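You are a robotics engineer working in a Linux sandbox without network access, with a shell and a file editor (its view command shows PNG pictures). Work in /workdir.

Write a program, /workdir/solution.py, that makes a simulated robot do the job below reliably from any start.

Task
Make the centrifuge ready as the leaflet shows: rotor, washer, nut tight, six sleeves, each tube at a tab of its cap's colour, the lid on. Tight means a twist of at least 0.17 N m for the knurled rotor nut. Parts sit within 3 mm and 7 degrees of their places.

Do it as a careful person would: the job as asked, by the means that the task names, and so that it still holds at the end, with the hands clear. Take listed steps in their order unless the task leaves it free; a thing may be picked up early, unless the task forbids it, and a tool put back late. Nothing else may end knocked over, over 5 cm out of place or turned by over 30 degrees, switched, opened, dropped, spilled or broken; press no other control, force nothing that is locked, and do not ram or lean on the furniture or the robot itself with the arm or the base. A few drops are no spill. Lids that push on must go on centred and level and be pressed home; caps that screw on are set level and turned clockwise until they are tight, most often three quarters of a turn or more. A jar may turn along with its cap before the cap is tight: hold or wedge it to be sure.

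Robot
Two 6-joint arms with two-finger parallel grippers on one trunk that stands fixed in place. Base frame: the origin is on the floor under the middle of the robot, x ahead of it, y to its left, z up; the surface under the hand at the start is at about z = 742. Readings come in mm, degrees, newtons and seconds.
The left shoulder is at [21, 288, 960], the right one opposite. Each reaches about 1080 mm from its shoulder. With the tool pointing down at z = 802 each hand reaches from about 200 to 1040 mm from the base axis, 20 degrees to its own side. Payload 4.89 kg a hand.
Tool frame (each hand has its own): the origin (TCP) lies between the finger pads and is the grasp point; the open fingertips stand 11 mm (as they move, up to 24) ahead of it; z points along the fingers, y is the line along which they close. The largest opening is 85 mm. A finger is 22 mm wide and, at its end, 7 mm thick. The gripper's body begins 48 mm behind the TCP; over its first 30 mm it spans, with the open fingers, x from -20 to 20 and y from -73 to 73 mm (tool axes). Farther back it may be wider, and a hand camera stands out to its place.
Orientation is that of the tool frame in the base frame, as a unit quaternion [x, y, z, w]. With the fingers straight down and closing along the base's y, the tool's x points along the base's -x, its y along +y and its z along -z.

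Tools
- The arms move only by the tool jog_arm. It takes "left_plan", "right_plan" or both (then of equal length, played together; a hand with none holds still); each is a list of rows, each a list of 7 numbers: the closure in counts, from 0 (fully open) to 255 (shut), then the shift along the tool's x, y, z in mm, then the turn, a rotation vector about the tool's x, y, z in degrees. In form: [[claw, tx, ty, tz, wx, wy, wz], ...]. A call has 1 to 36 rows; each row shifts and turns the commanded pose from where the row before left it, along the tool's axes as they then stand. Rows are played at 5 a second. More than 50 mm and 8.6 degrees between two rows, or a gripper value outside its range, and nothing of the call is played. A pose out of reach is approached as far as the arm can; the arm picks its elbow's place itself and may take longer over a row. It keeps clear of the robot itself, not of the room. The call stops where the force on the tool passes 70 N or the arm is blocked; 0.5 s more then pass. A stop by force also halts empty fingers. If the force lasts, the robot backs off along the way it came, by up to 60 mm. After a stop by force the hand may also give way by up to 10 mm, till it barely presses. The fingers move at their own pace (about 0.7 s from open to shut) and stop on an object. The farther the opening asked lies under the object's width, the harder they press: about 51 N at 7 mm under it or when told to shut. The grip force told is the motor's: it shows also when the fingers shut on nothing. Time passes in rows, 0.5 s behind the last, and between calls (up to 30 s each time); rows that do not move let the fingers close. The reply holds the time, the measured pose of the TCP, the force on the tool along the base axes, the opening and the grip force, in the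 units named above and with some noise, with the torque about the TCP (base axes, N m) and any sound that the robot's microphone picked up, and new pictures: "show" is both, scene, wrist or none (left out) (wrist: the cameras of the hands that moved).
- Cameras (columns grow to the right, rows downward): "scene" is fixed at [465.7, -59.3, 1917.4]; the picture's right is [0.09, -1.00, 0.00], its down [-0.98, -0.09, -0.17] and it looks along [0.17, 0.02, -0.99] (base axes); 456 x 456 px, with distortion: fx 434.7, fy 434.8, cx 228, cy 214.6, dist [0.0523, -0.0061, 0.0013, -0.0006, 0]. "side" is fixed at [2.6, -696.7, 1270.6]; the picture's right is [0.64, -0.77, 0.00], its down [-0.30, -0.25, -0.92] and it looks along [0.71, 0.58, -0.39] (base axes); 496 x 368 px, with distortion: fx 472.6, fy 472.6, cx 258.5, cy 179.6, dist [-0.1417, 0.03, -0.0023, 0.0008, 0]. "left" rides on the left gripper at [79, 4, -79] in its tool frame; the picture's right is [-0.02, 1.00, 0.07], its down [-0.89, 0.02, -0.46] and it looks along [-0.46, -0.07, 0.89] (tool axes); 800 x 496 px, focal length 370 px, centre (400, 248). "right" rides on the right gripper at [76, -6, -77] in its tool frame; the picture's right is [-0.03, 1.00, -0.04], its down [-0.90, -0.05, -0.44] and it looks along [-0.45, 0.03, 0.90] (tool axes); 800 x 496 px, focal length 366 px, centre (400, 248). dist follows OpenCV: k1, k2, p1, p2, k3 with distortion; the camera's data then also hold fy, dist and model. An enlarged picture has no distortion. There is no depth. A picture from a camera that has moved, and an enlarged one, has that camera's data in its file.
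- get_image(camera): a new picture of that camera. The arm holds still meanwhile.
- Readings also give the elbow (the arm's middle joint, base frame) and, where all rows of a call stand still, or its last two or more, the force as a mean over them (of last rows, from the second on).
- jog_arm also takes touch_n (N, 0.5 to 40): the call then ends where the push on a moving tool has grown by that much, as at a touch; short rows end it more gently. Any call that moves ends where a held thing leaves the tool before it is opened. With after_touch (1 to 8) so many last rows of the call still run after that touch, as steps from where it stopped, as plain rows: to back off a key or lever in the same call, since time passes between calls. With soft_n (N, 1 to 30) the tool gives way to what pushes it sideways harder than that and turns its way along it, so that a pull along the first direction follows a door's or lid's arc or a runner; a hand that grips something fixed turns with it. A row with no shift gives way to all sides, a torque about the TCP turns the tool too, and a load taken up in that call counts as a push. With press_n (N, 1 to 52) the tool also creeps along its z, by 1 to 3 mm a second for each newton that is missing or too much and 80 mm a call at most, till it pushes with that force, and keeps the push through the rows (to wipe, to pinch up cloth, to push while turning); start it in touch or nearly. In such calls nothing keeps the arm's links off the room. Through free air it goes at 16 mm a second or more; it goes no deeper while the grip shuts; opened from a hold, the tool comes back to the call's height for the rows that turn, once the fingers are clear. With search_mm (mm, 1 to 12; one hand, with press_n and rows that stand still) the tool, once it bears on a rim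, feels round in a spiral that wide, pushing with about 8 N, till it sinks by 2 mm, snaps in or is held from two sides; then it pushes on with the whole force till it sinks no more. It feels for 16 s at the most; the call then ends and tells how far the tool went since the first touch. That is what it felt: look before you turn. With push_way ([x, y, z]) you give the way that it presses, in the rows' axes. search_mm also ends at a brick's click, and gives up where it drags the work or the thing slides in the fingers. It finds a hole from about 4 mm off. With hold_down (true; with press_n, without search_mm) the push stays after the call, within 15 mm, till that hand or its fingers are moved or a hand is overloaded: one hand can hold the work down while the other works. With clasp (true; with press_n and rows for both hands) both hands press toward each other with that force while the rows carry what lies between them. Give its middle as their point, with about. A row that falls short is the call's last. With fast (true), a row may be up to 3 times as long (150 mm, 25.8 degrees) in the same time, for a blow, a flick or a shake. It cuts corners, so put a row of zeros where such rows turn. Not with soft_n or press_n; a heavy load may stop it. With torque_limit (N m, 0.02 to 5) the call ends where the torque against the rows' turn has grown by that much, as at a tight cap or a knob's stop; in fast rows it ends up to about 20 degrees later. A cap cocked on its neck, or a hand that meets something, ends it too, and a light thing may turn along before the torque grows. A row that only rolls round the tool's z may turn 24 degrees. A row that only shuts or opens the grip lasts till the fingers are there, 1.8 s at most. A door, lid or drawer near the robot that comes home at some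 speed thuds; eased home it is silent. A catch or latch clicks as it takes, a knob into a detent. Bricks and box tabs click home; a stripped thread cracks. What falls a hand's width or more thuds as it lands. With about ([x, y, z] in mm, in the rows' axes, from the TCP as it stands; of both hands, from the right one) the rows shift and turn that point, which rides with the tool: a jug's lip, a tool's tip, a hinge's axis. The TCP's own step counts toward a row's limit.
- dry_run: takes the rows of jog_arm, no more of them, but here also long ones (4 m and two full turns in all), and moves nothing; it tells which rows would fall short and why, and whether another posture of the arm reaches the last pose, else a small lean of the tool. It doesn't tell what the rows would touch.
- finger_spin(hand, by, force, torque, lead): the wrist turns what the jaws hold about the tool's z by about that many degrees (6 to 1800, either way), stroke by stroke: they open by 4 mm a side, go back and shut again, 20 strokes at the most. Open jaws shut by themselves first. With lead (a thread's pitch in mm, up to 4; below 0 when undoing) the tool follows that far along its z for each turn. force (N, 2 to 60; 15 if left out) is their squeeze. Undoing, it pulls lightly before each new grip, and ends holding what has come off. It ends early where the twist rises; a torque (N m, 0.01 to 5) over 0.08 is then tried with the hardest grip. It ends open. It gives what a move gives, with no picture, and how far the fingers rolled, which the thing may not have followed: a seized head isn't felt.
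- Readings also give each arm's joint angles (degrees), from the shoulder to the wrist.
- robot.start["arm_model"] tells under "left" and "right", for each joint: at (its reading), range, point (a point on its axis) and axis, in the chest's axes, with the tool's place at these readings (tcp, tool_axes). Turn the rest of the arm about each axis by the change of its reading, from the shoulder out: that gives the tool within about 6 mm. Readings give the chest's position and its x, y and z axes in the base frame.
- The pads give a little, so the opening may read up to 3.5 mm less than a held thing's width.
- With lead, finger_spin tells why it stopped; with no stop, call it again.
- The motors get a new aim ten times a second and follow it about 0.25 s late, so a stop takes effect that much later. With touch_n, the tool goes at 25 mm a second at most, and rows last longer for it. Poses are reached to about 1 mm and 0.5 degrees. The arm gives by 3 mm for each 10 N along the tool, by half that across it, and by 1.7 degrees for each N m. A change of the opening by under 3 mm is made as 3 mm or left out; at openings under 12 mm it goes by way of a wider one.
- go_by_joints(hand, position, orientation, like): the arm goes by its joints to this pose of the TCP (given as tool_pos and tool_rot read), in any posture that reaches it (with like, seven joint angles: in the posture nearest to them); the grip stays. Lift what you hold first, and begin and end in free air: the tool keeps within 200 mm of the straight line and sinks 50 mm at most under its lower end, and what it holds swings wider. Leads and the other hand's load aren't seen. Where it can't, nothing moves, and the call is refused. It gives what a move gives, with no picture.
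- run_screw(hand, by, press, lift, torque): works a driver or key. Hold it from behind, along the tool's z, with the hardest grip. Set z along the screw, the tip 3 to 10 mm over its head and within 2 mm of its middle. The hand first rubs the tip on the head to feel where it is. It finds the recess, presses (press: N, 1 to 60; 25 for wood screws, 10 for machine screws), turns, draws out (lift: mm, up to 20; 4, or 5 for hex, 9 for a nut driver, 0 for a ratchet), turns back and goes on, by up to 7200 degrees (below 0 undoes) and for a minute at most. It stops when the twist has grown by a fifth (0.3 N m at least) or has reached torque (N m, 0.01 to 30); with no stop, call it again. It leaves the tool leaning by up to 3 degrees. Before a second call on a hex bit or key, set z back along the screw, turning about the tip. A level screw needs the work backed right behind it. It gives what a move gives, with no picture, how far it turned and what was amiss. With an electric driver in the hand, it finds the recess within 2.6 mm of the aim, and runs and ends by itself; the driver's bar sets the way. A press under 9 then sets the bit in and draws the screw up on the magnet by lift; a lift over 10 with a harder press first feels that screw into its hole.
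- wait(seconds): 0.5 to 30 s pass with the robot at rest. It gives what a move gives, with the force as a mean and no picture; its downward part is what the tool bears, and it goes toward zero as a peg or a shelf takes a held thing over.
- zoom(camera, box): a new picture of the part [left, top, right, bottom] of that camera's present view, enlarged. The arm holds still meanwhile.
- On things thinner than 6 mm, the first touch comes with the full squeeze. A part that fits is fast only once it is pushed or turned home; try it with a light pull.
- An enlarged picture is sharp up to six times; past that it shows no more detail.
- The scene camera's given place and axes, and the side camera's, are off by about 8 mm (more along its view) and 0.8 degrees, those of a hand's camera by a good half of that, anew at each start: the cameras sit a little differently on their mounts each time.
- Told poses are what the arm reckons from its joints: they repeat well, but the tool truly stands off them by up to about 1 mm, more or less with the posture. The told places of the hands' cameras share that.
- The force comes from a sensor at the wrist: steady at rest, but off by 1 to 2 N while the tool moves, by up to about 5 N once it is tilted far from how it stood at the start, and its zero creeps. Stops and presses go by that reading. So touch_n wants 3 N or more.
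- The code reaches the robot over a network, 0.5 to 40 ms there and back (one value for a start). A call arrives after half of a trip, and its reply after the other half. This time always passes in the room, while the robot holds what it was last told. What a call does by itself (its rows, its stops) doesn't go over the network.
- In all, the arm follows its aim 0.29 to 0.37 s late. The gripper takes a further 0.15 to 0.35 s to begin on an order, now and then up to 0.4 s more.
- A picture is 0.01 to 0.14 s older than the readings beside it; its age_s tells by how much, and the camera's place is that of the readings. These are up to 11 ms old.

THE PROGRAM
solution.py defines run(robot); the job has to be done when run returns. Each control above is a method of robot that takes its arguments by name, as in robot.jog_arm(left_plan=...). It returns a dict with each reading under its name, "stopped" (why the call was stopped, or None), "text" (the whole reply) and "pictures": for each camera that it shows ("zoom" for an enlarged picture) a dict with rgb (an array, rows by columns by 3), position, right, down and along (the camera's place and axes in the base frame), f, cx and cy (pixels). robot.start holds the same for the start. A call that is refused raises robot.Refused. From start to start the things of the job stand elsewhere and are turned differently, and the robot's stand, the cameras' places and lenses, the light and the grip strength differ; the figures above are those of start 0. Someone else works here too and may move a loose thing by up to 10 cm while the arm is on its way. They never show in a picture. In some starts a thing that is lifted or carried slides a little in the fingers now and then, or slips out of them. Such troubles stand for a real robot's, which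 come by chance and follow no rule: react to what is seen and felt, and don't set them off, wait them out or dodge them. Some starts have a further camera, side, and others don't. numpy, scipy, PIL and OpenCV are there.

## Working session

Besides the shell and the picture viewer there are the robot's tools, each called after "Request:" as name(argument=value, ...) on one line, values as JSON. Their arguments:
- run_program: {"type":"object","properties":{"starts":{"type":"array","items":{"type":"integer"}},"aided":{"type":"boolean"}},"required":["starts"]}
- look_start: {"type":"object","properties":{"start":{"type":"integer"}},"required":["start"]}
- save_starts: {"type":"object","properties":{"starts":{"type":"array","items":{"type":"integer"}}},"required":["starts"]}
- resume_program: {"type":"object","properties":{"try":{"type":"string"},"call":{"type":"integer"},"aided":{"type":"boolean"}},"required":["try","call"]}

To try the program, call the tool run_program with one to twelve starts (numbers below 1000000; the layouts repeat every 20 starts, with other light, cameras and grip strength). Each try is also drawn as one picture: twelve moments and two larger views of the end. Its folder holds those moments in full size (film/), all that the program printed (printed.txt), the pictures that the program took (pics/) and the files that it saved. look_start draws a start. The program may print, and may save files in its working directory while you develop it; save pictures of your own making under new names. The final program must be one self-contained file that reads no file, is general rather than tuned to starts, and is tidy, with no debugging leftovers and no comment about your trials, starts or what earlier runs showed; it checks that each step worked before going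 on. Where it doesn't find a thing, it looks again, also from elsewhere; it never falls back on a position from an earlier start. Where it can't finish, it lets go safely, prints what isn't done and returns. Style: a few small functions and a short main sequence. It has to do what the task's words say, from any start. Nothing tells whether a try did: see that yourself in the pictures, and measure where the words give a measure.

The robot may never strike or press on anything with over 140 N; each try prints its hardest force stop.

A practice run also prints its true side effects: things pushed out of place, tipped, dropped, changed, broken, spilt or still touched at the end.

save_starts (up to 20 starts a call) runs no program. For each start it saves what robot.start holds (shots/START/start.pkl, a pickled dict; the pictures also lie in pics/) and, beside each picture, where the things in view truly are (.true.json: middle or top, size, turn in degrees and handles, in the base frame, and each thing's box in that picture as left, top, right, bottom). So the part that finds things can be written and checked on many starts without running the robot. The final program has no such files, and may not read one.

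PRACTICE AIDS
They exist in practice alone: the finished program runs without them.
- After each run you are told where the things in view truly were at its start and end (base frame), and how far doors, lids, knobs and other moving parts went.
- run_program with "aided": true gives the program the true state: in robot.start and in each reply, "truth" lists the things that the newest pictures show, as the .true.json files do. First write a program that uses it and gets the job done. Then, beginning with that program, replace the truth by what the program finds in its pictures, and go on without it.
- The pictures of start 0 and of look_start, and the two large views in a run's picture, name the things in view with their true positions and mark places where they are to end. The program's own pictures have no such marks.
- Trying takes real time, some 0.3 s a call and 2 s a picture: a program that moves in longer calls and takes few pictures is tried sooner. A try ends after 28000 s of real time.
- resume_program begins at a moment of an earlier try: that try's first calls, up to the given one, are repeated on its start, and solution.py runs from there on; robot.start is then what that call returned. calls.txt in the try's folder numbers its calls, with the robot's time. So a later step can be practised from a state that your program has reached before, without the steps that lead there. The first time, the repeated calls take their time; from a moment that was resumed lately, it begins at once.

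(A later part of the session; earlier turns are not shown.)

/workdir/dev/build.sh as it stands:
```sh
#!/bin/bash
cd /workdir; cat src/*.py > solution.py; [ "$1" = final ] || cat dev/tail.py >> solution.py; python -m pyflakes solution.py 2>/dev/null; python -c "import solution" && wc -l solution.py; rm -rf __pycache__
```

```bash
cd /workdir && cat src/4_hand.py src/5_bench.py
```

```text
# ------------------------------------------------------------------- hands

FINGERTIP = 23.5             # how far the nearly shut fingers stand ahead of the TCP
WIDEST = 85.3


class Hand:
    """One arm with its gripper and its camera."""

    def __init__(self, robot, side):
        self.robot, self.side = robot, side
        self.sign = 1 if side == 'left' else -1
        self.shoulder = np.add(robot.start['chest position'],
                               robot.start['arm_model'][side]['point'][0])
        self.claw, self.mount, self.calibrated = 0, np.eye(4), False
        self.note(robot.start)
        self.aim = self.pose             # the commanded pose
        self.held = None                 # the pose of the part last taken, in the tool frame
        self.first_view = View(robot.start['pictures'][side], self)

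    def call(self, control, **arguments):
        try:
            return getattr(self.robot, control)(**arguments)
        except self.robot.Refused as refusal:
            raise Trouble(refusal) from refusal

    def note(self, reply):
        """Takes in a reply's readings; returns why the call stopped, if it did."""
        turn = Rotation.from_quat(reply[self.side + '_tool_rot']).as_rotvec(degrees=True)
        self.pose = pose(reply[self.side + '_tool_pos'], turn)
        self.gap = reply[self.side + '_finger_gap']
        self.force = np.array(reply[self.side + '_wrist_force'])
        self.torque = np.array(reply[self.side + '_wrist_torque'])
        return reply['stopped']

    @property
    def lens(self):
        """The camera's pose in the tool frame."""
        return inv(self.first_view.tool) @ self.first_view.camera

    def placing(self, frame):
        """The tool pose that brings the held part into that pose."""
        return frame @ inv(self.held)

    def holds(self, part):
        return -4.5 < self.gap - part.width < 2

    def bearing(self, point):
        """The direction in which the arm stretches when its wrist is over that point."""
        way = (point - self.shoulder)[:2]
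        return heading(way) + self.sign * np.degrees(np.arcsin(134 / max(norm(way), 134)))

    def posture(self, tool):
        """From shoulder to wrist: the arm's stretch, and the last joint's angle."""
        wrist = apply(tool, (0, 0, -242))
        sideways = np.array([*polar(1, self.bearing(wrist) + 90), 0])
        link = np.cross(tool[:3, 2], sideways)
        link /= norm(link)
        arm = wrist - 100 * link - self.shoulder
        return norm(np.cross(arm, sideways)), -heading(-link @ tool[:3, :3])

    def reaches(self, tool):
        stretch, roll = self.posture(tool)
        return 200 < stretch < 803 and abs(roll) < 168

    def play(self, frames, **options):
        """Goes through these poses, one to a row; returns why it stopped, if it did."""
        for first in range(0, len(frames), 36):
            plan = []
            for frame in frames[first:first + 36]:
                row = change(self.aim, frame).round(1)
                self.aim = changed(self.aim, row)
                plan.append([self.claw, *row.tolist()])
            stopped = self.note(self.call('jog_arm', **{self.side + '_plan': plan}, **options))
            off = change(self.aim, self.pose)
            self.aim = changed(self.aim, off * (1 if stopped or norm(off) > 1.5 else .25))
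            if stopped:
                return stopped
        return None

    def move(self, *goals, step=45, **options):
        """Goes through these poses in straight lines and comes to rest."""
        frames = [self.aim]
        for goal in goals:
            start = frames[-1]
            roll = self.posture(goal)[1] - self.posture(start)[1]
            swing = change(start, goal @ spin(-roll))[3:]
            shift = (goal - start)[:3, 3]
            count = np.ceil(max(norm(shift) / step, norm(swing + (0, 0, roll)) / 8) - 1e-6)
            frames += [pose(t * shift) @ start @ pose(rotation=t * swing) @ spin(t * roll)
                       for t in np.arange(1, count + 1) / count]
        return self.play(frames[1:] + frames[-1:], **options)

    def go(self, *goals, step=45):
        """A move through free air."""
        stopped = self.move(*goals, step=step)
        if stopped:
            raise Trouble(stopped)

    def set_opening(self, opening):
        """The fingers go to this opening with the next rows."""
        self.claw = int(np.clip(round(255 * (1 - opening / WIDEST)), 0, 255))

    def grip(self, opening):
        self.set_opening(opening)
        self.play([self.aim])

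    def look(self, points=None, margin=0):
        """A new picture, enlarged to these points and a margin round them if that helps."""
        size = np.array(self.first_view.rgb.shape[1::-1])
        if points is not None:
            around = margin * np.r_[np.eye(3), -np.eye(3)]
            cloud = (np.reshape(points, (-1, 1, 3)) + around).reshape(-1, 3)
            pixels = self.first_view.project(cloud, self.pose @ self.lens)
            half = size / 2 * max(*np.ptp(pixels, axis=0) / size, .25)
            if half[0] < .4 * size[0]:
                middle = np.clip((pixels.min(0) + pixels.max(0)) / 2, half, size - half)
                box = [int(edge) for edge in (*(middle - half), *(middle + half))]
                return View(self.call('zoom', camera=self.side, box=box)['pictures']['zoom'], self)
        return View(self.call('get_image', camera=self.side)['pictures'][self.side], self)

    def viewpoint(self, point, distance, roll=0, tilt=0):
        """A tool pose from which the point shows at that distance, clear of the fingers."""
        sight = self.lens[:3, 3] + distance * np.array([-.33, 0, .944])
        for extra in range(0, 60, 4):
            tool = pointing(point, self.bearing(point), tilt + extra) @ spin(roll) @ pose(-sight)
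            if self.reaches(tool):
                return tool
        raise Trouble('the place cannot be seen from within reach')

    def hull(self, opening):
        """Points on the outside of the fingers, the gripper and the camera (tool frame)."""
        inner = opening / 2
        corners = [(11, inner, FINGERTIP), (11, inner + 8, FINGERTIP), (11, inner + 11, 5),
                   (11, inner + 14, -15), (18, min(inner + 38, 73), -38), (20, 73, -55),
                   (32, 32, -80), (42, 42, -150)]
        body = [(x * i, y * j, z) for x, y, z in corners for i in (-1, 0, 1) for j in (-1, 1)]
        camera = [(x, y, z) for x in (-22, 0, 22) for y in (-22, 0, 22) for z in (2, -28)]
        return np.r_[body, apply(self.lens, camera)]


# --------------------------------------------------------------- the bench

BENCH_HEIGHT = 742           # roughly; the cameras tell it exactly
SPOTS = [(x, y) for x in (740, 560, 400, 880) for y in (-300, -100, -500, 100, 330, 520)]
ROTOR_SEAT = pose((0, 0, -18))


class Bench:
    """What is known about the work place, and the ways to learn more."""

    def __init__(self, robot):
        self.left, self.right = Hand(robot, 'left'), Hand(robot, 'right')
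        self.hand = None                 # the hand at work
        self.height = BENCH_HEIGHT
        self.machine = None              # the centrifuge's pose
        self.fitted = []                 # (part, seat) of what has been put in
        self.loose = []                  # (part, pose) of what was seen waiting
        self.last_find = pose((*SPOTS[0], 0))

    @property
    def assembly(self):
        """The centrifuge's shape with the parts put in so far."""
        circles, drums = list(BOWL.circles), []
        for part, seat in self.fitted:
            x, y, z = seat[:3, 3]
            drums += [(x, y, r, z + top, z + bottom) for _, _, r, top, bottom in part.drums]
            circles += [(a, b, r, z + c) for a, b, r, c in part.circles if part is ROTOR]
        return Shape(BOWL.name, circles, drums)

    def lifted(self, tool, load=0):
        """The tool pose, raised till it and a load of that length clear everything."""
        return raised(tool, max(0, self.height + BOWL.stands + 38 + load - tool[2, 3]))

    def travel(self, goal, load=0):
        """Takes the working hand up, across and down to the goal."""
        self.hand.go(self.lifted(self.hand.pose, load), self.lifted(goal, load), goal)

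    def park(self, hand):
        hand.move(self.lifted(hand.pose), pointing((430, 520 * hand.sign, self.height + 330)))

    def work_with(self, hand):
        self.park(self.left if hand is self.right else self.right)
        self.hand = hand

    def look_from(self, point, distance, roll=0, tilt=0, margin=None):
        self.travel(self.hand.viewpoint(np.asarray(point, float), distance, roll, tilt))
        return self.hand.look(point, margin) if margin else self.hand.look()

    def waiting(self, part, view, spot, half):
        """Sightings of such parts on the bench, within half of the spot."""
        view.cover(BOWL, self.machine)
        found = sightings(part, view, (*spot, self.height + part.stands), half,
                          9 if part is SLEEVE else 3)
        return [frame for frame in found if apart(frame, self.machine) > 150]

    def overview(self, spot):
        """Notes every loose part that stands round a spot of the bench."""
        view = self.look_from((*spot, self.height + 40), 380)
        self.loose = [(part, frame) for part, frame in self.loose if not view.shows(frame[:3, 3])]
        for part in LOOSE:
            for frame in self.waiting(part, view, spot, 300):
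                self.forget(frame)
                self.loose.append((part, frame))
                view.cover(part, frame)

    def forget(self, place):
        self.loose = [(part, frame) for part, frame in self.loose if apart(frame, place) > 15]

    def spots(self):
        """The spots that the working hand can look over, nearest to the last find first."""
        mine = [spot for spot in SPOTS if norm(spot - self.hand.shoulder[:2]) < 920]
        return sorted(mine, key=lambda spot: norm(spot - self.last_find[:2, 3]))

    def lead(self, part):
        """Where one such part was last seen; looks over the bench if there is none."""
        for spot in [None] + self.spots():
            if spot:
                self.hand.set_opening(WIDEST)
                self.overview(spot)
            for other, frame in self.loose:
                if other is part:
                    self.last_find = frame
                    self.forget(frame)
                    return frame
        raise Trouble(f'no {part.name} is to be seen')

    def search(self, shape):
        """Looks over the bench for one large thing."""
        self.hand.set_opening(WIDEST)
        for spot in self.spots():
            centre = *spot, self.height + shape.stands
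            for frame in sightings(shape, self.look_from(centre, 380), centre, 300, 3):
                self.last_find = frame
                return frame
        raise Trouble(f'no {shape.name} is to be seen')

    def calibrate(self, rotor):
        """Finds how the working hand's camera sits by seeing the rotor from all sides."""
        self.hand.set_opening(WIDEST)
        seen = []
        for distance, roll, tilt in ((330, 0, 22), (250, 110, 0), (250, 0, -22),
                                     (250, -110, 0), (250, 0, 0)):
            view = self.look_from(rotor[:3, 3], distance, roll, tilt, 90)
            guesses = candidates(ROTOR, view, rotor[:3, 3], 30, 1)
            sighting, score = best_fit(ROTOR, guesses, [view], (6, 6, 10, 2, 2, 3), 4)
            if score > .5:
                seen.append((view, sighting))
        if len(seen) >= 4:
            rotor, error = correct_mount(self.hand, ROTOR, seen)
            if error < 1:
                self.hand.calibrated = True
                return rotor
        self.hand.mount = np.eye(4)
        raise Trouble('the camera could not be calibrated')

    def locate_machine(self):
        """Finds the centrifuge and how it is turned: by the rotor, else by the spindle's key."""
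        rough = self.search(BOWL)
        if self.fitted:
            view = self.look_from(rough[:3, 3], 220)
            guesses = [guess @ inv(ROTOR_SEAT) @ spin(turn) for turn in ROTOR.turns
                       for guess in candidates(ROTOR, view, (rough @ ROTOR_SEAT)[:3, 3], 20, 1)]
            guesses = [guess for guess in guesses if guess[:, 0] @ self.machine[:, 0] > 0]
            frame, score = best_fit(self.assembly, guesses, [view], (2, 2, 2, 0, 0, 3))
        else:
            wide, close = [], []
            for roll in -60, 0, 60:
                wide.append(self.look_from(apply(rough, (0, 0, -25)), 220, roll, 5))
                close.append(self.hand.look(apply(rough, (0, 0, -25)), 30))
            bowl = fit(BOWL, rough, wide, (3, 3, 3, .3, .3, 0), 4)
            turns = [pose(bowl[:3, 3], (0, 0, yaw)) for yaw in range(0, 180, 12)]
            key, score = best_fit(SPINDLE, turns, close, (.4, .4, .4, 0, 0, 8), 1.2)
            frame = key @ spin(key_twist(key, close))
            score = min(score, *(support(BOWL, bowl, [view]) for view in wide))
        if score < .4:
            raise Trouble('the centrifuge cannot be made out')
        self.machine, self.height = frame, frame[2, 3] - BOWL.stands

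    def check_machine(self, view):
        """Brings the centrifuge's pose up to date; tells whether the picture shows it there."""
        frame, score = best_fit(self.assembly, [self.machine], [view], (1, 1, .5, 0, 0, 1.5))
        if score > .33:
            self.machine = frame
        return score > .33

    def find_machine_again(self):
        if not self.check_machine(self.look_from(self.machine[:3, 3], 220)):
            self.last_find = self.machine
            self.locate_machine()

    def clearance(self, points):
        """The least distance from these points to anything known on the bench."""
        x, y, z = points.T
        solids = [(frame, 0, 15) for part, frame in self.loose if part is not LID]
        solids.append((raised(self.machine, -15), 120, 143))
        solids.append((raised(self.machine, -50), 120, 158))
        solids += [(self.machine @ pose((cx, cy, top)), 0, radius)
                   for cx, cy, radius, top, _ in self.assembly.drums if top > -20]
        gaps = [z - self.height]
        for frame, inner, outer in solids:
            level = np.hypot(x - frame[0, 3], y - frame[1, 3])
            gaps.append(np.max([inner - level, level - outer, z - frame[2, 3]], 0))
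        return np.min(gaps)

    def awkwardness(self, tool, part):
        """What speaks against having the tool there round a part; inf if it can't be."""
        if not (self.hand.reaches(tool) and self.hand.reaches(self.lifted(tool, part.length))):
            return np.inf
        room = self.clearance(apply(tool, self.hand.hull(part.width + 10)))
        return abs(self.hand.posture(tool)[1]) / 10 + 10 * max(0, 5 - room)
```

```bash
cd /workdir && cat src/6_handling.py src/7_job.py; cat dev/tail.py; cat dev/exp_faults.py
```

```text
# ---------------------------------------------------------------- handling

SLIDES = [pose((x, 0, z + 18), (0, swing, twist)) @ pose((0, 0, -18))
          for x, z, swing, twist in np.random.default_rng(0).normal(0, (3, 4, 6, 5), (80, 4))]
NUDGES = [pose()] * 2 + [pose((*polar(.6 + .3 * k, 144 * k), 0), (0, 0, 1.5 * (-1) ** k))
                         for k in range(5)]


def grips(part, tilt):
    """Tool poses round a part, in the part's frame."""
    cosine, sine = polar(1, tilt)
    pivot = (0, 0, 13 * cosine + 11 * abs(sine) - part.bite)
    yaws = (0, 180) if part is WASHER else range(0, 360, 15)
    return [pointing(pivot, yaw, tilt) @ pose((0, 0, 13 - FINGERTIP)) for yaw in yaws]


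def easiest_turn(bench, part, seat, grip):
    """The awkwardness of seating a part in this grip, and the seat as best turned for it."""
    seats = [seat @ spin(turn) for turn in part.turns]
    costs = [bench.awkwardness(bench.machine @ turned @ grip, part) for turned in seats]
    return min(costs), seats[np.argmin(costs)]


def choose_grip(bench, part, frame, seat):
    """The grip that serves best both where the part waits and where it is to go."""
    least, chosen = np.inf, None
    for tilt in range(0, 33, 4):
        for grip in grips(part, tilt):
            cost = tilt + bench.awkwardness(frame @ grip, part)
            if cost < least:
                cost += easiest_turn(bench, part, seat, grip)[0]
            if cost < least:
                least, chosen = cost, grip
    if chosen is None:
        raise Trouble(f'the {part.name} is out of reach')
    return chosen


def close_up(hand, part, frame):
    return hand.look(apply(frame, [(0, 0, 0), (0, 0, -part.length)]), part.span + 18)


def approach(bench, part, seat):
    """Brings the open hand over one such part and returns its pose, seen from two heights."""
    hand, frame = bench.hand, bench.lead(part)
    hand.set_opening(part.width + 10)
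    for _ in range(5):
        tool = frame @ choose_grip(bench, part, frame, seat)
        bench.travel(bench.lifted(raised(tool, 80)))
        views = [close_up(hand, part, frame)]
        found = (sightings(part, views[0], frame[:3, 3], 10)
                 or bench.waiting(part, hand.look(), frame[:2, 3], 110))
        if not found:
            break
        before, frame = frame, found[0]
        bench.forget(frame)
        if apart(before, frame) < 8:
            hand.go(raised(tool, 45))
            views.append(close_up(hand, part, frame))
            frame = (washer_pose(frame, views) if part is WASHER
                     else best_fit(part, [before, frame], views, (2, 2, 4, 1, 1, 3), 2)[0])
            if support(part, frame, views[1:]) > .35:
                return frame
    raise Trouble(f'the {part.name} is not where it was seen')


def pick(bench, part, frame, seat):
    """Takes the part and draws it up gently."""
    hand, tool = bench.hand, frame @ choose_grip(bench, part, frame, seat)
    hand.go(raised(tool, 45), raised(tool, part.bite + 3))
    if hand.move(tool, step=5, touch_n=8):
        if hand.pose[2, 3] - tool[2, 3] > 4:
            raise Trouble(f'the fingers do not get round the {part.name}')
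        hand.go(raised(hand.pose, 2))
    hand.grip(0)
    if not hand.holds(part):
        raise Trouble(f'the fingers missed the {part.name}')
    hand.held = inv(hand.pose) @ frame
    hand.go(raised(hand.pose, part.length / 2 + 15), step=10)


def in_hand(hand, part, views):
    """The held part's pose in the tool frame, where it may have slid or swung since."""
    doubt = np.array([.7, .7, 1, 1, 1, 2])
    frame, score = best_fit(part, [hand.pose @ hand.held], views, doubt, 1.5)
    guesses = [hand.pose @ slide @ hand.held for slide in SLIDES]
    slid, slid_score = best_fit(part, guesses, views[-1:], 2 * doubt, 2)
    if slid_score > support(part, frame, views[-1:]) + .12:
        frame, score = best_fit(part, [slid], views, doubt, 1.5)
    if score < .3:
        raise Trouble(f'the {part.name} cannot be made out in the fingers')
    return inv(hand.pose) @ frame


def line_up(bench, part, seat):
    """Carries the part over its seat and takes a new look at both."""
    hand = bench.hand
    bench.travel(bench.lifted(hand.placing(bench.machine @ seat), part.length), part.length)
    views = [hand.look()]
    if not bench.check_machine(views[0]):
        raise Trouble('the centrifuge is not where it was')
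    if part not in (ROTOR, LID):
        views.append(close_up(hand, part, hand.pose @ hand.held))
    hand.held = in_hand(hand, part, views)


def lower(bench, part, frame):
    """Lowers the part toward that pose till it bears; tells whether it has got there."""
    hand, goal = bench.hand, bench.hand.placing(frame)
    bench.travel(raised(goal, part.enters + 4), part.length)
    hand.move(raised(goal, -2), step=4, touch_n=12 if part in (ROTOR, LID) else 5)
    if not hand.holds(part):
        raise Trouble(f'the {part.name} has slipped out')
    return hand.pose[2, 3] - goal[2, 3] < part.slack


def insert(bench, part, seat):
    """Seats the held part, trying a little aside where it catches."""
    seat = easiest_turn(bench, part, seat, inv(bench.hand.held))[1]
    for nudge in NUDGES:
        line_up(bench, part, seat)
        if lower(bench, part, bench.machine @ seat @ nudge):
            return
    raise Trouble(f'the {part.name} does not go in')


def let_go(bench, part):
    bench.hand.grip(part.width + 9)
    bench.hand.go(bench.lifted(bench.hand.pose, 130 if part is LID else 20))


def sits(part, frame, goal):
    return apart(frame, goal) < part.play and abs(frame - goal)[2, 3] < 2.8 and lean_of(frame) < 5


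def check_seated(bench, part, seat):
    """Makes sure that the part shows in its seat, from where the hand is or from elsewhere."""
    goal = bench.machine @ seat
    for roll in None, -60, 60:
        if roll:
            bench.travel(bench.hand.viewpoint(goal[:3, 3], 210, roll))
        view = bench.hand.look(goal[:3, 3], part.span + 25)
        frame, score = best_fit(part, [goal], [view], (1, 1, 2, 1, 1, 3), 1.5)
        if score > .35 and sits(part, frame, goal):
            return
    raise Trouble(f'the {part.name} is not in its seat')


def carry(bench, part, frame, seat):
    """Takes the part to its seat; if that fails, sets it down and notes where to look."""
    hand = bench.hand
    try:
        pick(bench, part, frame, seat)
        insert(bench, part, seat)
        let_go(bench, part)
        check_seated(bench, part, seat)
    except Trouble:
        if hand.holds(part):
            lower(bench, part, frame)
        let_go(bench, part)
        nearer = min(frame, bench.machine @ seat, key=lambda place: apart(place, hand.pose))
        bench.loose.insert(0, (part, nearer))
        raise


def put_in(bench, part, seat):
    """Finds one such part and seats it in the centrifuge."""
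    frame = approach(bench, part, seat)
    if not sits(part, frame, bench.machine @ seat):
        carry(bench, part, frame, seat)
    bench.fitted.append((part, seat))


# ----------------------------------------------------------------- the job

NUT_LOOSE, NUT_TIGHT, PITCH = 14.5, 7.1, 1.25        # the nut's top over the spindle's tip
TIGHT_TWIST = .4                                     # N m, well over what is asked
QUICK_STROKE = np.cumsum([3, 8, 14] + [20] * 12 + [14, 8, 3])
SLOW_STROKE = np.arange(3, 217, 3)
ATTEMPTS = 8


def persist(bench, step, *arguments):
    """Does a step; after trouble, makes sure of the centrifuge's place and tries again."""
    for attempt in range(1, ATTEMPTS + 1):
        try:
            if attempt > 1 and bench.machine is not None:
                bench.find_machine_again()
            return step(bench, *arguments)
        except Trouble:
            if attempt == ATTEMPTS:
                raise


def take_over(bench, hand):
    """Lets this hand go on, with the centrifuge's place as that hand sees it."""
    if hand is not bench.hand or not hand.calibrated:
        bench.work_with(hand)
        if not hand.calibrated:
            bench.calibrate(bench.machine @ ROTOR_SEAT)
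        bench.find_machine_again()


def get_bearings(bench):
    bench.work_with(bench.right)
    rotor = bench.calibrate(bench.search(ROTOR))
    bench.height = rotor[2, 3] - ROTOR.stands
    bench.last_find = pose((-60, 280, 0)) @ rotor
    bench.locate_machine()
    for shift in -170, 0:
        bench.overview(rotor[:2, 3] + (shift, -50))


def stroke(hand, start, angles):
    """Turns the nut clockwise and lets go; tells whether it has come tight."""
    hand.grip(0)
    if not hand.holds(NUT):
        hand.grip(NUT.width + 11)
        raise Trouble('the nut is not on the spindle')
    twist = 0
    if hand.play([start @ pose((0, 0, PITCH * a / 360), (0, 0, a)) for a in angles],
                 torque_limit=.12) or hand.torque[2] > .12:
        snug = hand.aim
        for angle in np.arange(min(40, 170 - hand.posture(snug)[1])):
            hand.play([snug @ spin(angle)])
            twist = hand.torque[2]
            if twist > TIGHT_TWIST or (angle > 3 and twist < .07):
                break
    hand.grip(NUT.width + 11)
    return twist > TIGHT_TWIST


def tighten(bench):
    """Runs the nut down the thread, stroke by stroke, till the wrist feels it tight."""
    def grip_of(hand, top):
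        point = apply(bench.machine, (0, 0, top + FINGERTIP - 14))
        return pointing(point, hand.bearing(point)) @ spin(-150)

    take_over(bench, bench.left)
    if bench.right.reaches(grip_of(bench.right, 70)):
        take_over(bench, bench.right)
    hand, top = bench.hand, NUT_LOOSE
    hand.set_opening(NUT.width + 11)
    bench.travel(grip_of(hand, top + 20), 20)
    hand.move(grip_of(hand, top), step=5, touch_n=8)
    for _ in range(25):
        start = grip_of(hand, top)
        if stroke(hand, start, QUICK_STROKE if top - NUT_TIGHT > 1.2 else SLOW_STROKE):
            break
        turned = hand.posture(hand.aim)[1] - hand.posture(start)[1]
        top = max(NUT_TIGHT, top - PITCH * turned / 360)
        back = np.linspace(turned, 0, int(abs(turned) / 22) + 2)
        hand.play([grip_of(hand, top) @ spin(angle) for angle in back])
    else:
        raise Trouble('the nut does not come tight')
    let_go(bench, NUT)
    bench.fitted[-1] = NUT, pose((0, 0, NUT_TIGHT))
    check_seated(bench, *bench.fitted[-1])


def put_in_sleeve(bench, arm):
    take_over(bench, bench.right)
    put_in(bench, SLEEVE, pose((*RINGS[arm], -22)))


def tab_colour(bench, arm):
    """The colour of the tab on that arm of the rotor."""
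    tab = apply(bench.machine @ ROTOR_SEAT, (*polar(69.7, 60 * arm), ROTOR.mark_z))
    for roll in None, 0, 90, -90:
        view = bench.hand.look() if roll is None else bench.look_from(tab, 240, roll)
        for colour in TUBES:
            if view.shows(tab) and sample(view.likeness(colour), view.project([[tab]])) > .5:
                return colour
    raise Trouble("a tab's colour cannot be made out")


def put_in_tube(bench, arm):
    put_in(bench, TUBES[tab_colour(bench, arm)], pose((*RINGS[arm], 8)))


def put_on_lid(bench):
    take_over(bench, bench.left)
    bench.last_find = pose((-60, 330, 0)) @ bench.machine
    put_in(bench, LID, pose((0, 0, 59)))


def run(robot):
    bench = Bench(robot)
    steps = [('finding the things', get_bearings),
             ('rotor', put_in, ROTOR, ROTOR_SEAT),
             ('washer', put_in, WASHER, pose((0, 0, -13))),
             ('nut', put_in, NUT, pose((0, 0, NUT_LOOSE))),
             ('tightening the nut', tighten),
             *[(f'sleeve {arm + 1}', put_in_sleeve, arm) for arm in range(6)],
             *[(f'tube {arm + 1}', put_in_tube, arm) for arm in range(6)],
             ('lid', put_on_lid)]
    for done, (_, *step) in enumerate(steps):
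        try:
            persist(bench, *step)
        except Trouble as reason:
            print(f'Stopped: {reason}. Not done:', ', '.join(name for name, *_ in steps[done:]))
            break
    bench.park(bench.hand)


# ===== development logging =====
import pickle as _pk, time as _tm, traceback as _tb
np.set_printoptions(precision=2, suppress=True, linewidth=200)
_S = {'n': 0, 't': 0, 'views': []}
def _sh(T):
    if T is None: return 'None'
    return '%s l%s y%.1f' % (T[:3, 3].round(1), np.degrees(T[:2, 2]).round(1), heading(T[:, 0]))
def _fmt(a):
    if isinstance(a, np.ndarray) and a.shape == (4, 4): return _sh(a)
    if isinstance(a, Shape): return a.name
    if isinstance(a, View): return 'v%d' % a.n
    if isinstance(a, (Bench, Hand)): return ''
    if isinstance(a, (list, tuple)): return '(' + ', '.join(_fmt(x) for x in a[:7]) + ')'
    if isinstance(a, float): return '%.2f' % a
    return str(a)
class _R:
    def __init__(s, r): s.r = r; s.start = r.start; s.Refused = r.Refused
    def __getattr__(s, name):
        def call(**kw):
            rep = getattr(s.r, name)(**kw); _S['n'] += 1; _S['t'] = rep.get('time_s', _S['t'])
            h = kw.get('hand') or ('left' if 'left_plan' in kw else 'right' if 'right_plan' in kw else None)
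            if h:
                T = pose(rep[h + '_tool_pos'], Rotation.from_quat(rep[h + '_tool_rot']).as_rotvec(degrees=True)) @ pose(rotation=(0, 180, 0))
                extra = [l for l in rep['text'].split('\n') if l and not l.startswith(('left_', 'right_', 'chest', 'time', 'truth')) and 'joints allow' not in l]
                print('    #%d %.0fs %s %d %s %s F%s T%s gap %s j7 %s %s' % (_S['n'], _S['t'], h[0], len(kw.get(h + '_plan', [])), {k: v for k, v in kw.items() if 'plan' not in k} or '', _sh(T), rep[h + '_wrist_force'], rep[h + '_wrist_torque'], rep[h + '_finger_gap'], rep[h + '_joint angles'][-1], extra or ''))
                _S['tool'] = T @ pose(rotation=(0, 180, 0))
            _truth(rep)
            return rep
        return call
def _truth(rep, quiet=False):
    known = _S.setdefault('known', [])
    if rep.get('truth'): _S.setdefault('truths', {})[_S['n']] = rep['truth']
    for t in rep.get('truth') or []:
        c = np.array(t['centre'])
        if not any(n == t['name'] and norm(c - k) < 1.8 for n, k in known):
            known.append((t['name'], c))
            if not quiet:
                local = apply(inv(_S['tool']), c) if 'tool' in _S else c
                print('      TRUTH #%d %s %s tilt %s yaw %s%s' % (_S['n'], t['name'], c, t.get('tilt'), t.get('yaw'), ' inhand %s' % local if norm(local) < 62 else ''))
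_vi = View.__init__
def _vinit(s, picture, hand):
    _vi(s, picture, hand); s.n = _S['n']
    _S['views'].append(dict(n=s.n, side=hand.side, tool=s.tool, gap=s.gap, mount=hand.mount, pic={k: v for k, v in picture.items() if k != 'rgb'}))
View.__init__ = _vinit
def _log(owner, name, args=(0, 9), before=False, indent='  '):
    f = getattr(owner, name) if owner else globals()[name]
    def g(*a, **k):
        head = '%s%s(%s)' % (indent, name, ', '.join(x for x in map(_fmt, [a[i] for i in args if i < len(a)]) if x))
        if before: print('%s ... #%d %.0fs' % (head, _S['n'], _S['t']))
        r = f(*a, **k)
        if not before and not (name == 'sightings' and not r and a[3] > 200) and not (name == 'best_fit' and _tb.extract_stack()[-2].name == 'sightings'): print(head, '->', _fmt(a[0].hand.held if name in ('pick', 'line_up') else r))
        if name == 'correct_mount': print('  mount', a[0].mount[:3, 3], change(np.eye(4), a[0].mount)[3:])
        return r
    setattr(owner, name, g) if owner else globals().__setitem__(name, g)
for _n, _a in [('best_fit', (0, 2)), ('correct_mount', (1,)), ('choose_grip', (1, 2)), ('pick', (1,)), ('approach', (1,)), ('tab_colour', (1,)), ('line_up', (1,)), ('lower', (1,)), ('check_seated', (1,)), ('washer_pose', (1,)), ('sightings', (0, 1))]: _log(None, _n, _a)
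for _n in 'put_in', 'tighten', 'take_over': _log(None, _n, (1, 2), True, '')
def _tinit(s, *a): Exception.__init__(s, *a); print('TROUBLE', *a)
Trouble.__init__ = _tinit
_run = run
def run(robot):
    t0, c0 = _tm.time(), _tm.process_time()
    _truth(robot.start, True)
    try: _run(_R(robot))
    except Exception: print(_tb.format_exc())
    _pk.dump(_S['views'], open('views.pkl', 'wb'))
    _pk.dump(_S.get('truths'), open('truths.pkl', 'wb'))
    print('.' * 2500)
    print('END calls %d sim %.0f real %.0f cpu %.0f' % (_S['n'], _S['t'], _tm.time() - t0, _tm.process_time() - c0))


# fault injection: drops and false alarms
_count = {}
_pick0, _check0, _lower0 = pick, check_seated, lower
def _first(key, n=1):
    _count[key] = _count.get(key, 0) + 1
    return _count[key] <= n
def pick(bench, part, frame, seat):
    _pick0(bench, part, frame, seat)
    hand = bench.hand; rng = np.random.default_rng(int(abs(frame[1, 3]) * 100))
    if part is WASHER and _first('washer') or part in (ROTOR, LID) and _first('drop' + part.name):
        if part is WASHER: hand.go(hand.pose @ pose((rng.uniform(-6, 6), rng.choice((-1, 1)) * rng.uniform(12, 20), 10)))
        else: hand.go(hand.pose @ pose((*rng.uniform(-8, 8, 2), 0), (0, 4, 0)))
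        hand.grip(part.width + 9)
        hand.go(raised(hand.pose, 5))
        raise Trouble('INJECTED drop')
def check_seated(bench, part, seat):
    if _first('seat' + part.name.split()[-1]): raise Trouble('INJECTED not seated')
    _check0(bench, part, seat)
def lower(bench, part, frame):
    if apart(frame, bench.machine) < 100 and not _first('low' + part.name.split()[-1], 0) and _count['low' + part.name.split()[-1]] == (3 if part.length in (68, 88) else 1) and part is not WASHER: raise Trouble('INJECTED does not go in')
    return _lower0(bench, part, frame)
```

```bash
cd /workdir && cp -r src keep/src_018 && cat src/*.py dev/exp_faults.py dev/tail.py > solution.py && python -c "import solution" && cat dev/ev.py && ls runs | tail -20
```

```text
import sys, re, glob
for d in sorted(sum([glob.glob('/workdir/runs/%s*' % a) for a in sys.argv[1:]], [])):
    print('==', d.split('/')[-1]); step = ''; n = 0; hand = None
    for l in open(d + '/printed.txt'):
        l = l.rstrip()
        if l.startswith(('put_in', 'tighten')): n += 1; step = '%d:%s' % (n, re.split('[(,]', l)[1] if l[0] == 'p' else 'tighten'); hand = None
        out = None
        if 'left the tool' in l or 'heard' in l or 'sound' in l or 'blocked' in l or 'passed' in l: out = re.sub(r'F\[.*?T\[.*?\]', '', l)
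        elif l.startswith(('Stopped', 'Traceback', 'TROUBLE')) or re.search(r'^  (pick|lower)\(.*(None|False)', l): out = l
        elif 'out of reach' in l and 'lid' not in step: out = l[:60] + l[l.index('out of reach') + 50:]
        m = re.search(r'TRUTH #(\d+) (.*?) \[(.*?)\] tilt (\S+) yaw (\S+)( inhand \[(.*)\])?', l)
        if m:
            if m[7]:
                v = [float(x) for x in m[7].split()]
                if hand and hand[0] == m[2] and max(abs(a - b) for a, b in zip(v, hand[1])) > 2 and gap < 36 and abs(v[1]) < 5: out = 'SLIDE %s -> %s' % (hand[1], l.strip())
                if abs(v[1]) < 5: hand = (m[2], v)
            elif not (float(m[4]) < 2 and ('tube' in m[2]) and float(m[3].split()[2]) > 828): out = l
        g = re.search(r' gap (\S+)', l)
        if g: gap = float(g[1])
        if out: print(' ', step, out.strip()[:230])
015_start41
015_start42
015_start43
015_start44
015_start45
015_start46
015_start47
015_start48
016_start25
016_start29
016_start30
016_start37
016_start41
016_start42
017_start25
017_start29
017_start41
017_start43
017_start47
017_start48
```

Request:
run_program(starts=[29,41,48], aided=true)

```text
start 29: the program ran to its end; ended at 836 s after 562 calls; force stops 0; side effects: none; picture: runs/018_start29/film.png
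truly, at the start (base frame, mm): benchtop centrifuge middle [579.0, 29.0, 822.0], turned -90.0 degrees; six-armed rotor middle [759.0, -196.0, 765.0], turned -81.0 degrees; rotor washer middle [761.0, -345.0, 760.0], turned 79.0 degrees; tube sleeve middle [568.0, -164.0, 780.0], turned 17.0 degrees; red-capped sample tube middle [515.0, -242.0, 794.0], turned -102.0 degrees; tube sleeve middle [564.0, -237.0, 784.0], turned -156.0 degrees; yellow-capped sample tube middle [535.0, -413.0, 794.0], turned -13.0 degrees; tube sleeve middle [569.0, -279.0, 784.0], turned 29.0 degrees; purple-capped sample tube middle [525.0, -328.0, 794.0], turned -120.0 degrees; tube sleeve middle [574.0, -322.0, 784.0], turned 27.0 degrees; red-capped sample tube middle [530.0, -370.0, 794.0], turned -17.0 degrees; tube sleeve middle [578.0, -365.0, 784.0], turned -7.0 degrees; yellow-capped sample tube middle [520.0, -285.0, 794.0], turned -124.0 degrees; tube sleeve middle [583.0, -407.0, 784.0], turned 20.0 degrees; purple-capped sample tube middle [510.0, -199.0, 794.0], turned -122.0 degrees; domed centrifuge lid middle [559.0, 402.0, 788.0], turned -156.0 degrees
truly, at the end (base frame, mm): benchtop centrifuge middle [579.0, 29.0, 822.0], turned -90.0 degrees; six-armed rotor middle [585.0, 29.0, 865.0], turned -89.0 degrees; rotor washer middle [585.0, 29.0, 882.0], turned 32.0 degrees; tube sleeve middle [540.0, 53.0, 842.0], turned -26.0 degrees; red-capped sample tube middle [583.0, 78.0, 862.0], turned -24.0 degrees; tube sleeve middle [627.0, 55.0, 842.0], turned -124.0 degrees; yellow-capped sample tube middle [629.0, 5.0, 862.0], turned 34.0 degrees; tube sleeve middle [584.0, 79.0, 842.0], turned 119.0 degrees; purple-capped sample tube middle [627.0, 55.0, 862.0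], turned -85.0 degrees; tube sleeve middle [542.0, 3.0, 842.0], turned 104.0 degrees; red-capped sample tube middle [587.0, -21.0, 862.0], turned 59.0 degrees; tube sleeve middle [586.0, -21.0, 842.0], turned 55.0 degrees; yellow-capped sample tube middle [541.0, 53.0, 862.0], turned -92.0 degrees; tube sleeve middle [629.0, 5.0, 842.0], turned 52.0 degrees; purple-capped sample tube middle [542.0, 3.0, 862.0], turned -105.0 degrees; domed centrifuge lid middle [585.0, 29.0, 915.0], turned 161.0 degrees
..................................................................................................................................................................................................................................................................................................................................................................................................................................................................................................................................................................................................................................................................................................................................................................................................................................................................................................................................................................................................................................................................................................................................................................................................................................................................................................................................................................................................................................................................................................................................................................................................................................................................................................................................................................................................................................................................................................................................................................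..........................................................................................................................................................................................................................................................................................................................................................................................................................................................................................................................................................................................
END calls 562 sim 836 real 1221 cpu 49

start 41: the program ran to its end; ended at 881 s after 579 calls; force stops 0; side effects: none; picture: runs/018_start41/film.png
truly, at the start (base frame, mm): benchtop centrifuge middle [677.0, 26.0, 824.0], turned 73.0 degrees; six-armed rotor middle [761.0, -233.0, 767.0], turned -74.0 degrees; rotor washer middle [812.0, -350.0, 762.0], turned 94.0 degrees; tube sleeve middle [576.0, -180.0, 786.0], turned -155.0 degrees; red-capped sample tube middle [540.0, -313.0, 796.0], turned 59.0 degrees; tube sleeve middle [580.0, -223.0, 786.0], turned -143.0 degrees; yellow-capped sample tube middle [532.0, -227.0, 796.0], turned 43.0 degrees; tube sleeve middle [585.0, -265.0, 786.0], turned 85.0 degrees; purple-capped sample tube middle [528.0, -185.0, 796.0], turned 107.0 degrees; tube sleeve middle [589.0, -308.0, 786.0], turned -97.0 degrees; red-capped sample tube middle [544.0, -356.0, 796.0], turned 29.0 degrees; tube sleeve middle [593.0, -351.0, 786.0], turned 43.0 degrees; yellow-capped sample tube middle [548.0, -399.0, 796.0], turned 121.0 degrees; tube sleeve middle [597.0, -394.0, 786.0], turned 136.0 degrees; purple-capped sample tube middle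 [536.0, -270.0, 796.0], turned -131.0 degrees; domed centrifuge lid middle [646.0, 380.0, 790.0], turned -9.0 degrees
truly, at the end (base frame, mm): benchtop centrifuge middle [677.0, 26.0, 824.0], turned 73.0 degrees; six-armed rotor middle [671.0, 28.0, 867.0], turned -106.0 degrees; rotor washer middle [671.0, 27.0, 884.0], turned -151.0 degrees; tube sleeve middle [684.0, 75.0, 844.0], turned 174.0 degrees; red-capped sample tube middle [683.0, 75.0, 864.0], turned 133.0 degrees; tube sleeve middle [622.0, 16.0, 844.0], turned -71.0 degrees; yellow-capped sample tube middle [636.0, 64.0, 864.0], turned 117.0 degrees; tube sleeve middle [719.0, 40.0, 844.0], turned 114.0 degrees; purple-capped sample tube middle [718.0, 39.0, 864.0], turned 121.0 degrees; tube sleeve middle [637.0, 64.0, 844.0], turned -53.0 degrees; red-capped sample tube middle [658.0, -20.0, 864.0], turned 74.0 degrees; tube sleeve middle [706.0, -8.0, 844.0], turned 40.0 degrees; yellow-capped sample tube middle [706.0, -7.0, 864.0], turned 164.0 degrees; tube sleeve middle [657.0, -20.0, 844.0], turned -151.0 degrees; purple-capped sample tube middle [622.0, 16.0, 864.0], turned -105.0 degrees; domed centrifuge lid middle [671.0, 28.0, 917.0], turned -34.0 degrees
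................................................................................................................................................................................................................................................................................................................................................................................................................................................................................................................................................................................................................................................................................................................................................................................................................................................................................................................................................................................................................................................................................................................................................................................................................................................................................................................................................................................................................................................................................................................................................................................................................................................................................................................................................................................................................................................................................................................................................................................................................................................................................................................................................................................................................................................................................................................................................................................................................................................................................................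............................................................
END calls 579 sim 881 real 1319 cpu 48

start 48: the program ran to its end; ended at 965 s after 607 calls; force stops 0; side effects: none; picture: runs/018_start48/film.png
truly, at the start (base frame, mm): benchtop centrifuge middle [559.0, -115.0, 812.0], turned -108.0 degrees; six-armed rotor middle [626.0, -380.0, 755.0], turned 63.0 degrees; rotor washer middle [670.0, -486.0, 751.0], turned -113.0 degrees; tube sleeve middle [477.0, -310.0, 774.0], turned 32.0 degrees; red-capped sample tube middle [428.0, -305.0, 784.0], turned 137.0 degrees; tube sleeve middle [473.0, -353.0, 774.0], turned -50.0 degrees; yellow-capped sample tube middle [424.0, -348.0, 784.0], turned 2.0 degrees; tube sleeve middle [469.0, -395.0, 774.0], turned -4.0 degrees; purple-capped sample tube middle [416.0, -434.0, 784.0], turned -27.0 degrees; tube sleeve middle [465.0, -438.0, 774.0], turned 101.0 degrees; red-capped sample tube middle [412.0, -477.0, 784.0], turned -113.0 degrees; tube sleeve middle [461.0, -481.0, 774.0], turned -146.0 degrees; yellow-capped sample tube middle [409.0, -519.0, 784.0], turned 109.0 degrees; tube sleeve middle [457.0, -524.0, 774.0], turned -64.0 degrees; purple-capped sample tube middle [420.0, -391.0, 784.0], turned -30.0 degrees; domed centrifuge lid middle [634.0, 211.0, 778.0], turned -82.0 degrees
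truly, at the end (base frame, mm): benchtop centrifuge middle [559.0, -115.0, 812.0], turned -108.0 degrees; six-armed rotor middle [565.0, -117.0, 855.0], turned 72.0 degrees; rotor washer middle [565.0, -116.0, 872.0], turned -9.0 degrees; tube sleeve middle [580.0, -69.0, 832.0], turned 15.0 degrees; red-capped sample tube middle [550.0, -164.0, 852.0], turned 149.0 degrees; tube sleeve middle [531.0, -80.0, 832.0], turned 8.0 degrees; yellow-capped sample tube middle [530.0, -81.0, 852.0], turned 43.0 degrees; tube sleeve middle [599.0, -154.0, 832.0], turned 53.0 degrees; purple-capped sample tube middle [516.0, -127.0, 852.0], turned 45.0 degrees; tube sleeve middle [614.0, -106.0, 832.0], turned 128.0 degrees; red-capped sample tube middle [580.0, -69.0, 852.0], turned -25.0 degrees; tube sleeve middle [550.0, -164.0, 832.0], turned -58.0 degrees; yellow-capped sample tube middle [599.0, -153.0, 852.0], turned 150.0 degrees; tube sleeve middle [517.0, -127.0, 832.0], turned 9.0 degrees; purple-capped sample tube middle [614.0, -106.0, 852.0], turned -2.0 degrees; domed centrifuge lid middle [566.0, -117.0, 905.0], turned -100.0 degrees
......................................................................................................................................................................................................................................................................................................................................................................................................................................................................................................................................................................................................................................................................................................................................................................................................................................................................................................................................................................................................................................................................................................................................................................................................................................................................................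......................................................................................................................................................................................................................................................................................................................................................................................................................................................................................................................................................................................................................................................................................................................................................................................................................................................................................................................................................................................................................................................................................................................................................................................................................................................................
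END calls 607 sim 965 real 1518 cpu 44
```

```bash
cd /workdir && for s in 29 41 48; do echo == $s; grep -E '^(TROUBLE|Stopped|Traceback)' runs/018_start$s/printed.txt | cut -c1-100 | uniq -c; done; ls runs/018_start48
```

```text
== 29
      1 TROUBLE INJECTED drop
      1 TROUBLE INJECTED does not go in
      1 TROUBLE INJECTED not seated
      1 TROUBLE INJECTED drop
      1 TROUBLE the fingers missed the washer
      1 TROUBLE INJECTED not seated
      1 TROUBLE INJECTED does not go in
      2 TROUBLE INJECTED not seated
      1 TROUBLE INJECTED does not go in
      1 TROUBLE the sleeve is not where it was seen
      1 TROUBLE INJECTED not seated
      1 TROUBLE INJECTED does not go in
      1 TROUBLE INJECTED drop
      1 TROUBLE INJECTED does not go in
      1 TROUBLE INJECTED not seated
== 41
      1 TROUBLE INJECTED drop
      1 TROUBLE stopped in row 5 (right hand): the held thing left the tool; the commanded pose is now the m
      1 TROUBLE INJECTED does not go in
      1 TROUBLE INJECTED not seated
      1 TROUBLE INJECTED drop
      1 TROUBLE INJECTED not seated
      1 TROUBLE INJECTED does not go in
      2 TROUBLE INJECTED not seated
      1 TROUBLE INJECTED does not go in
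      1 TROUBLE INJECTED not seated
      1 TROUBLE INJECTED does not go in
      1 TROUBLE INJECTED drop
      1 TROUBLE INJECTED does not go in
      1 TROUBLE INJECTED not seated
== 48
      1 TROUBLE INJECTED drop
      1 TROUBLE INJECTED does not go in
      1 TROUBLE INJECTED not seated
      1 TROUBLE INJECTED drop
      1 TROUBLE INJECTED not seated
      1 TROUBLE INJECTED does not go in
      2 TROUBLE INJECTED not seated
      1 TROUBLE INJECTED does not go in
      1 TROUBLE INJECTED not seated
      1 TROUBLE INJECTED does not go in
      1 TROUBLE INJECTED drop
      1 TROUBLE INJECTED does not go in
      1 TROUBLE INJECTED not seated
calls.txt
film
film.png
pics
printed.txt
solution.py
truths.pkl
views.pkl
```

View /workdir/runs/018_start48/film.png

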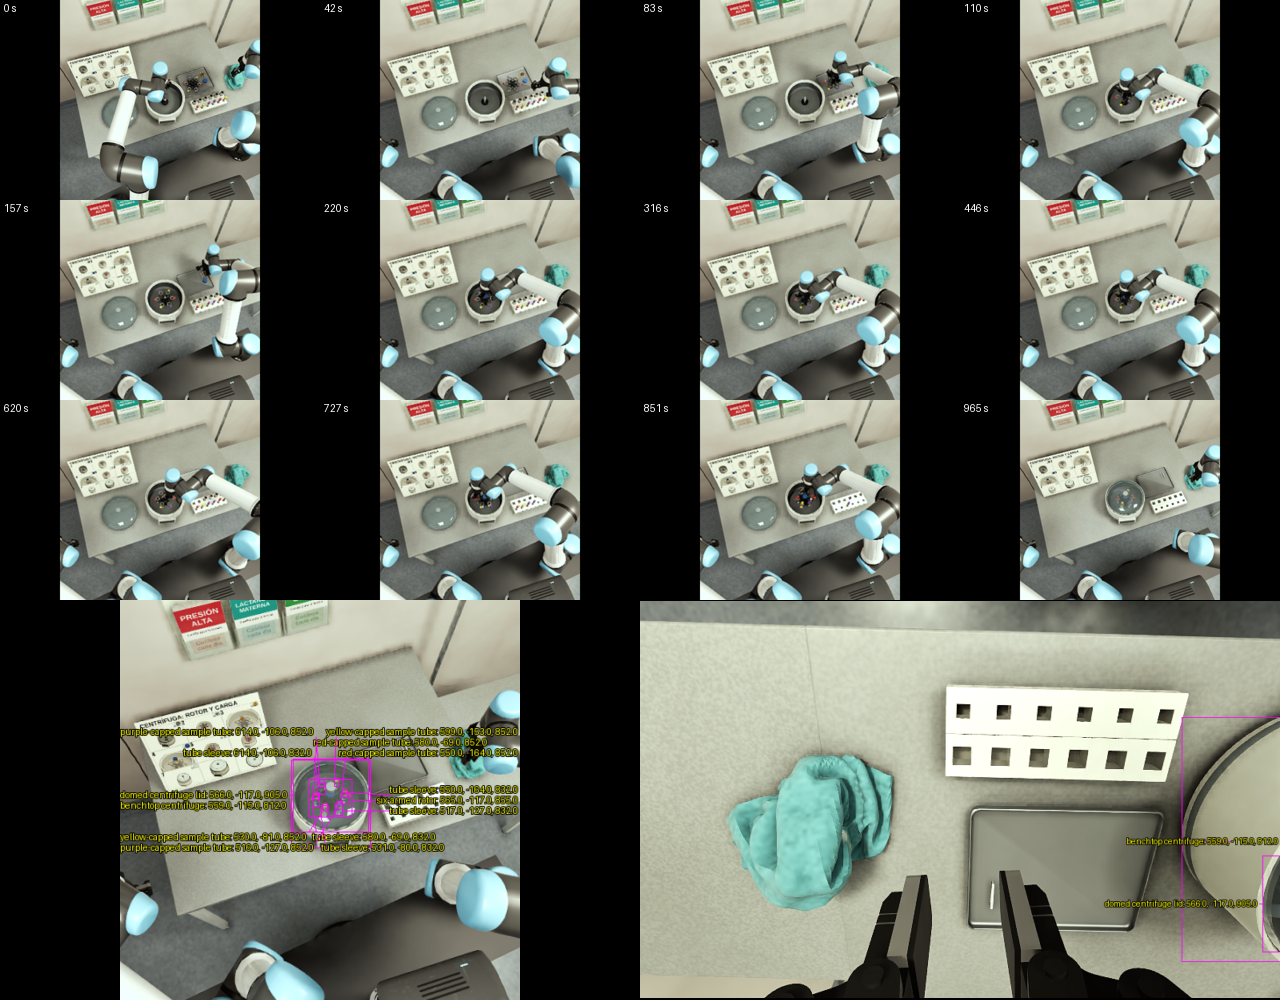

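```bash
cd /workdir && dev/build.sh
```

```text
1154 solution.py
```

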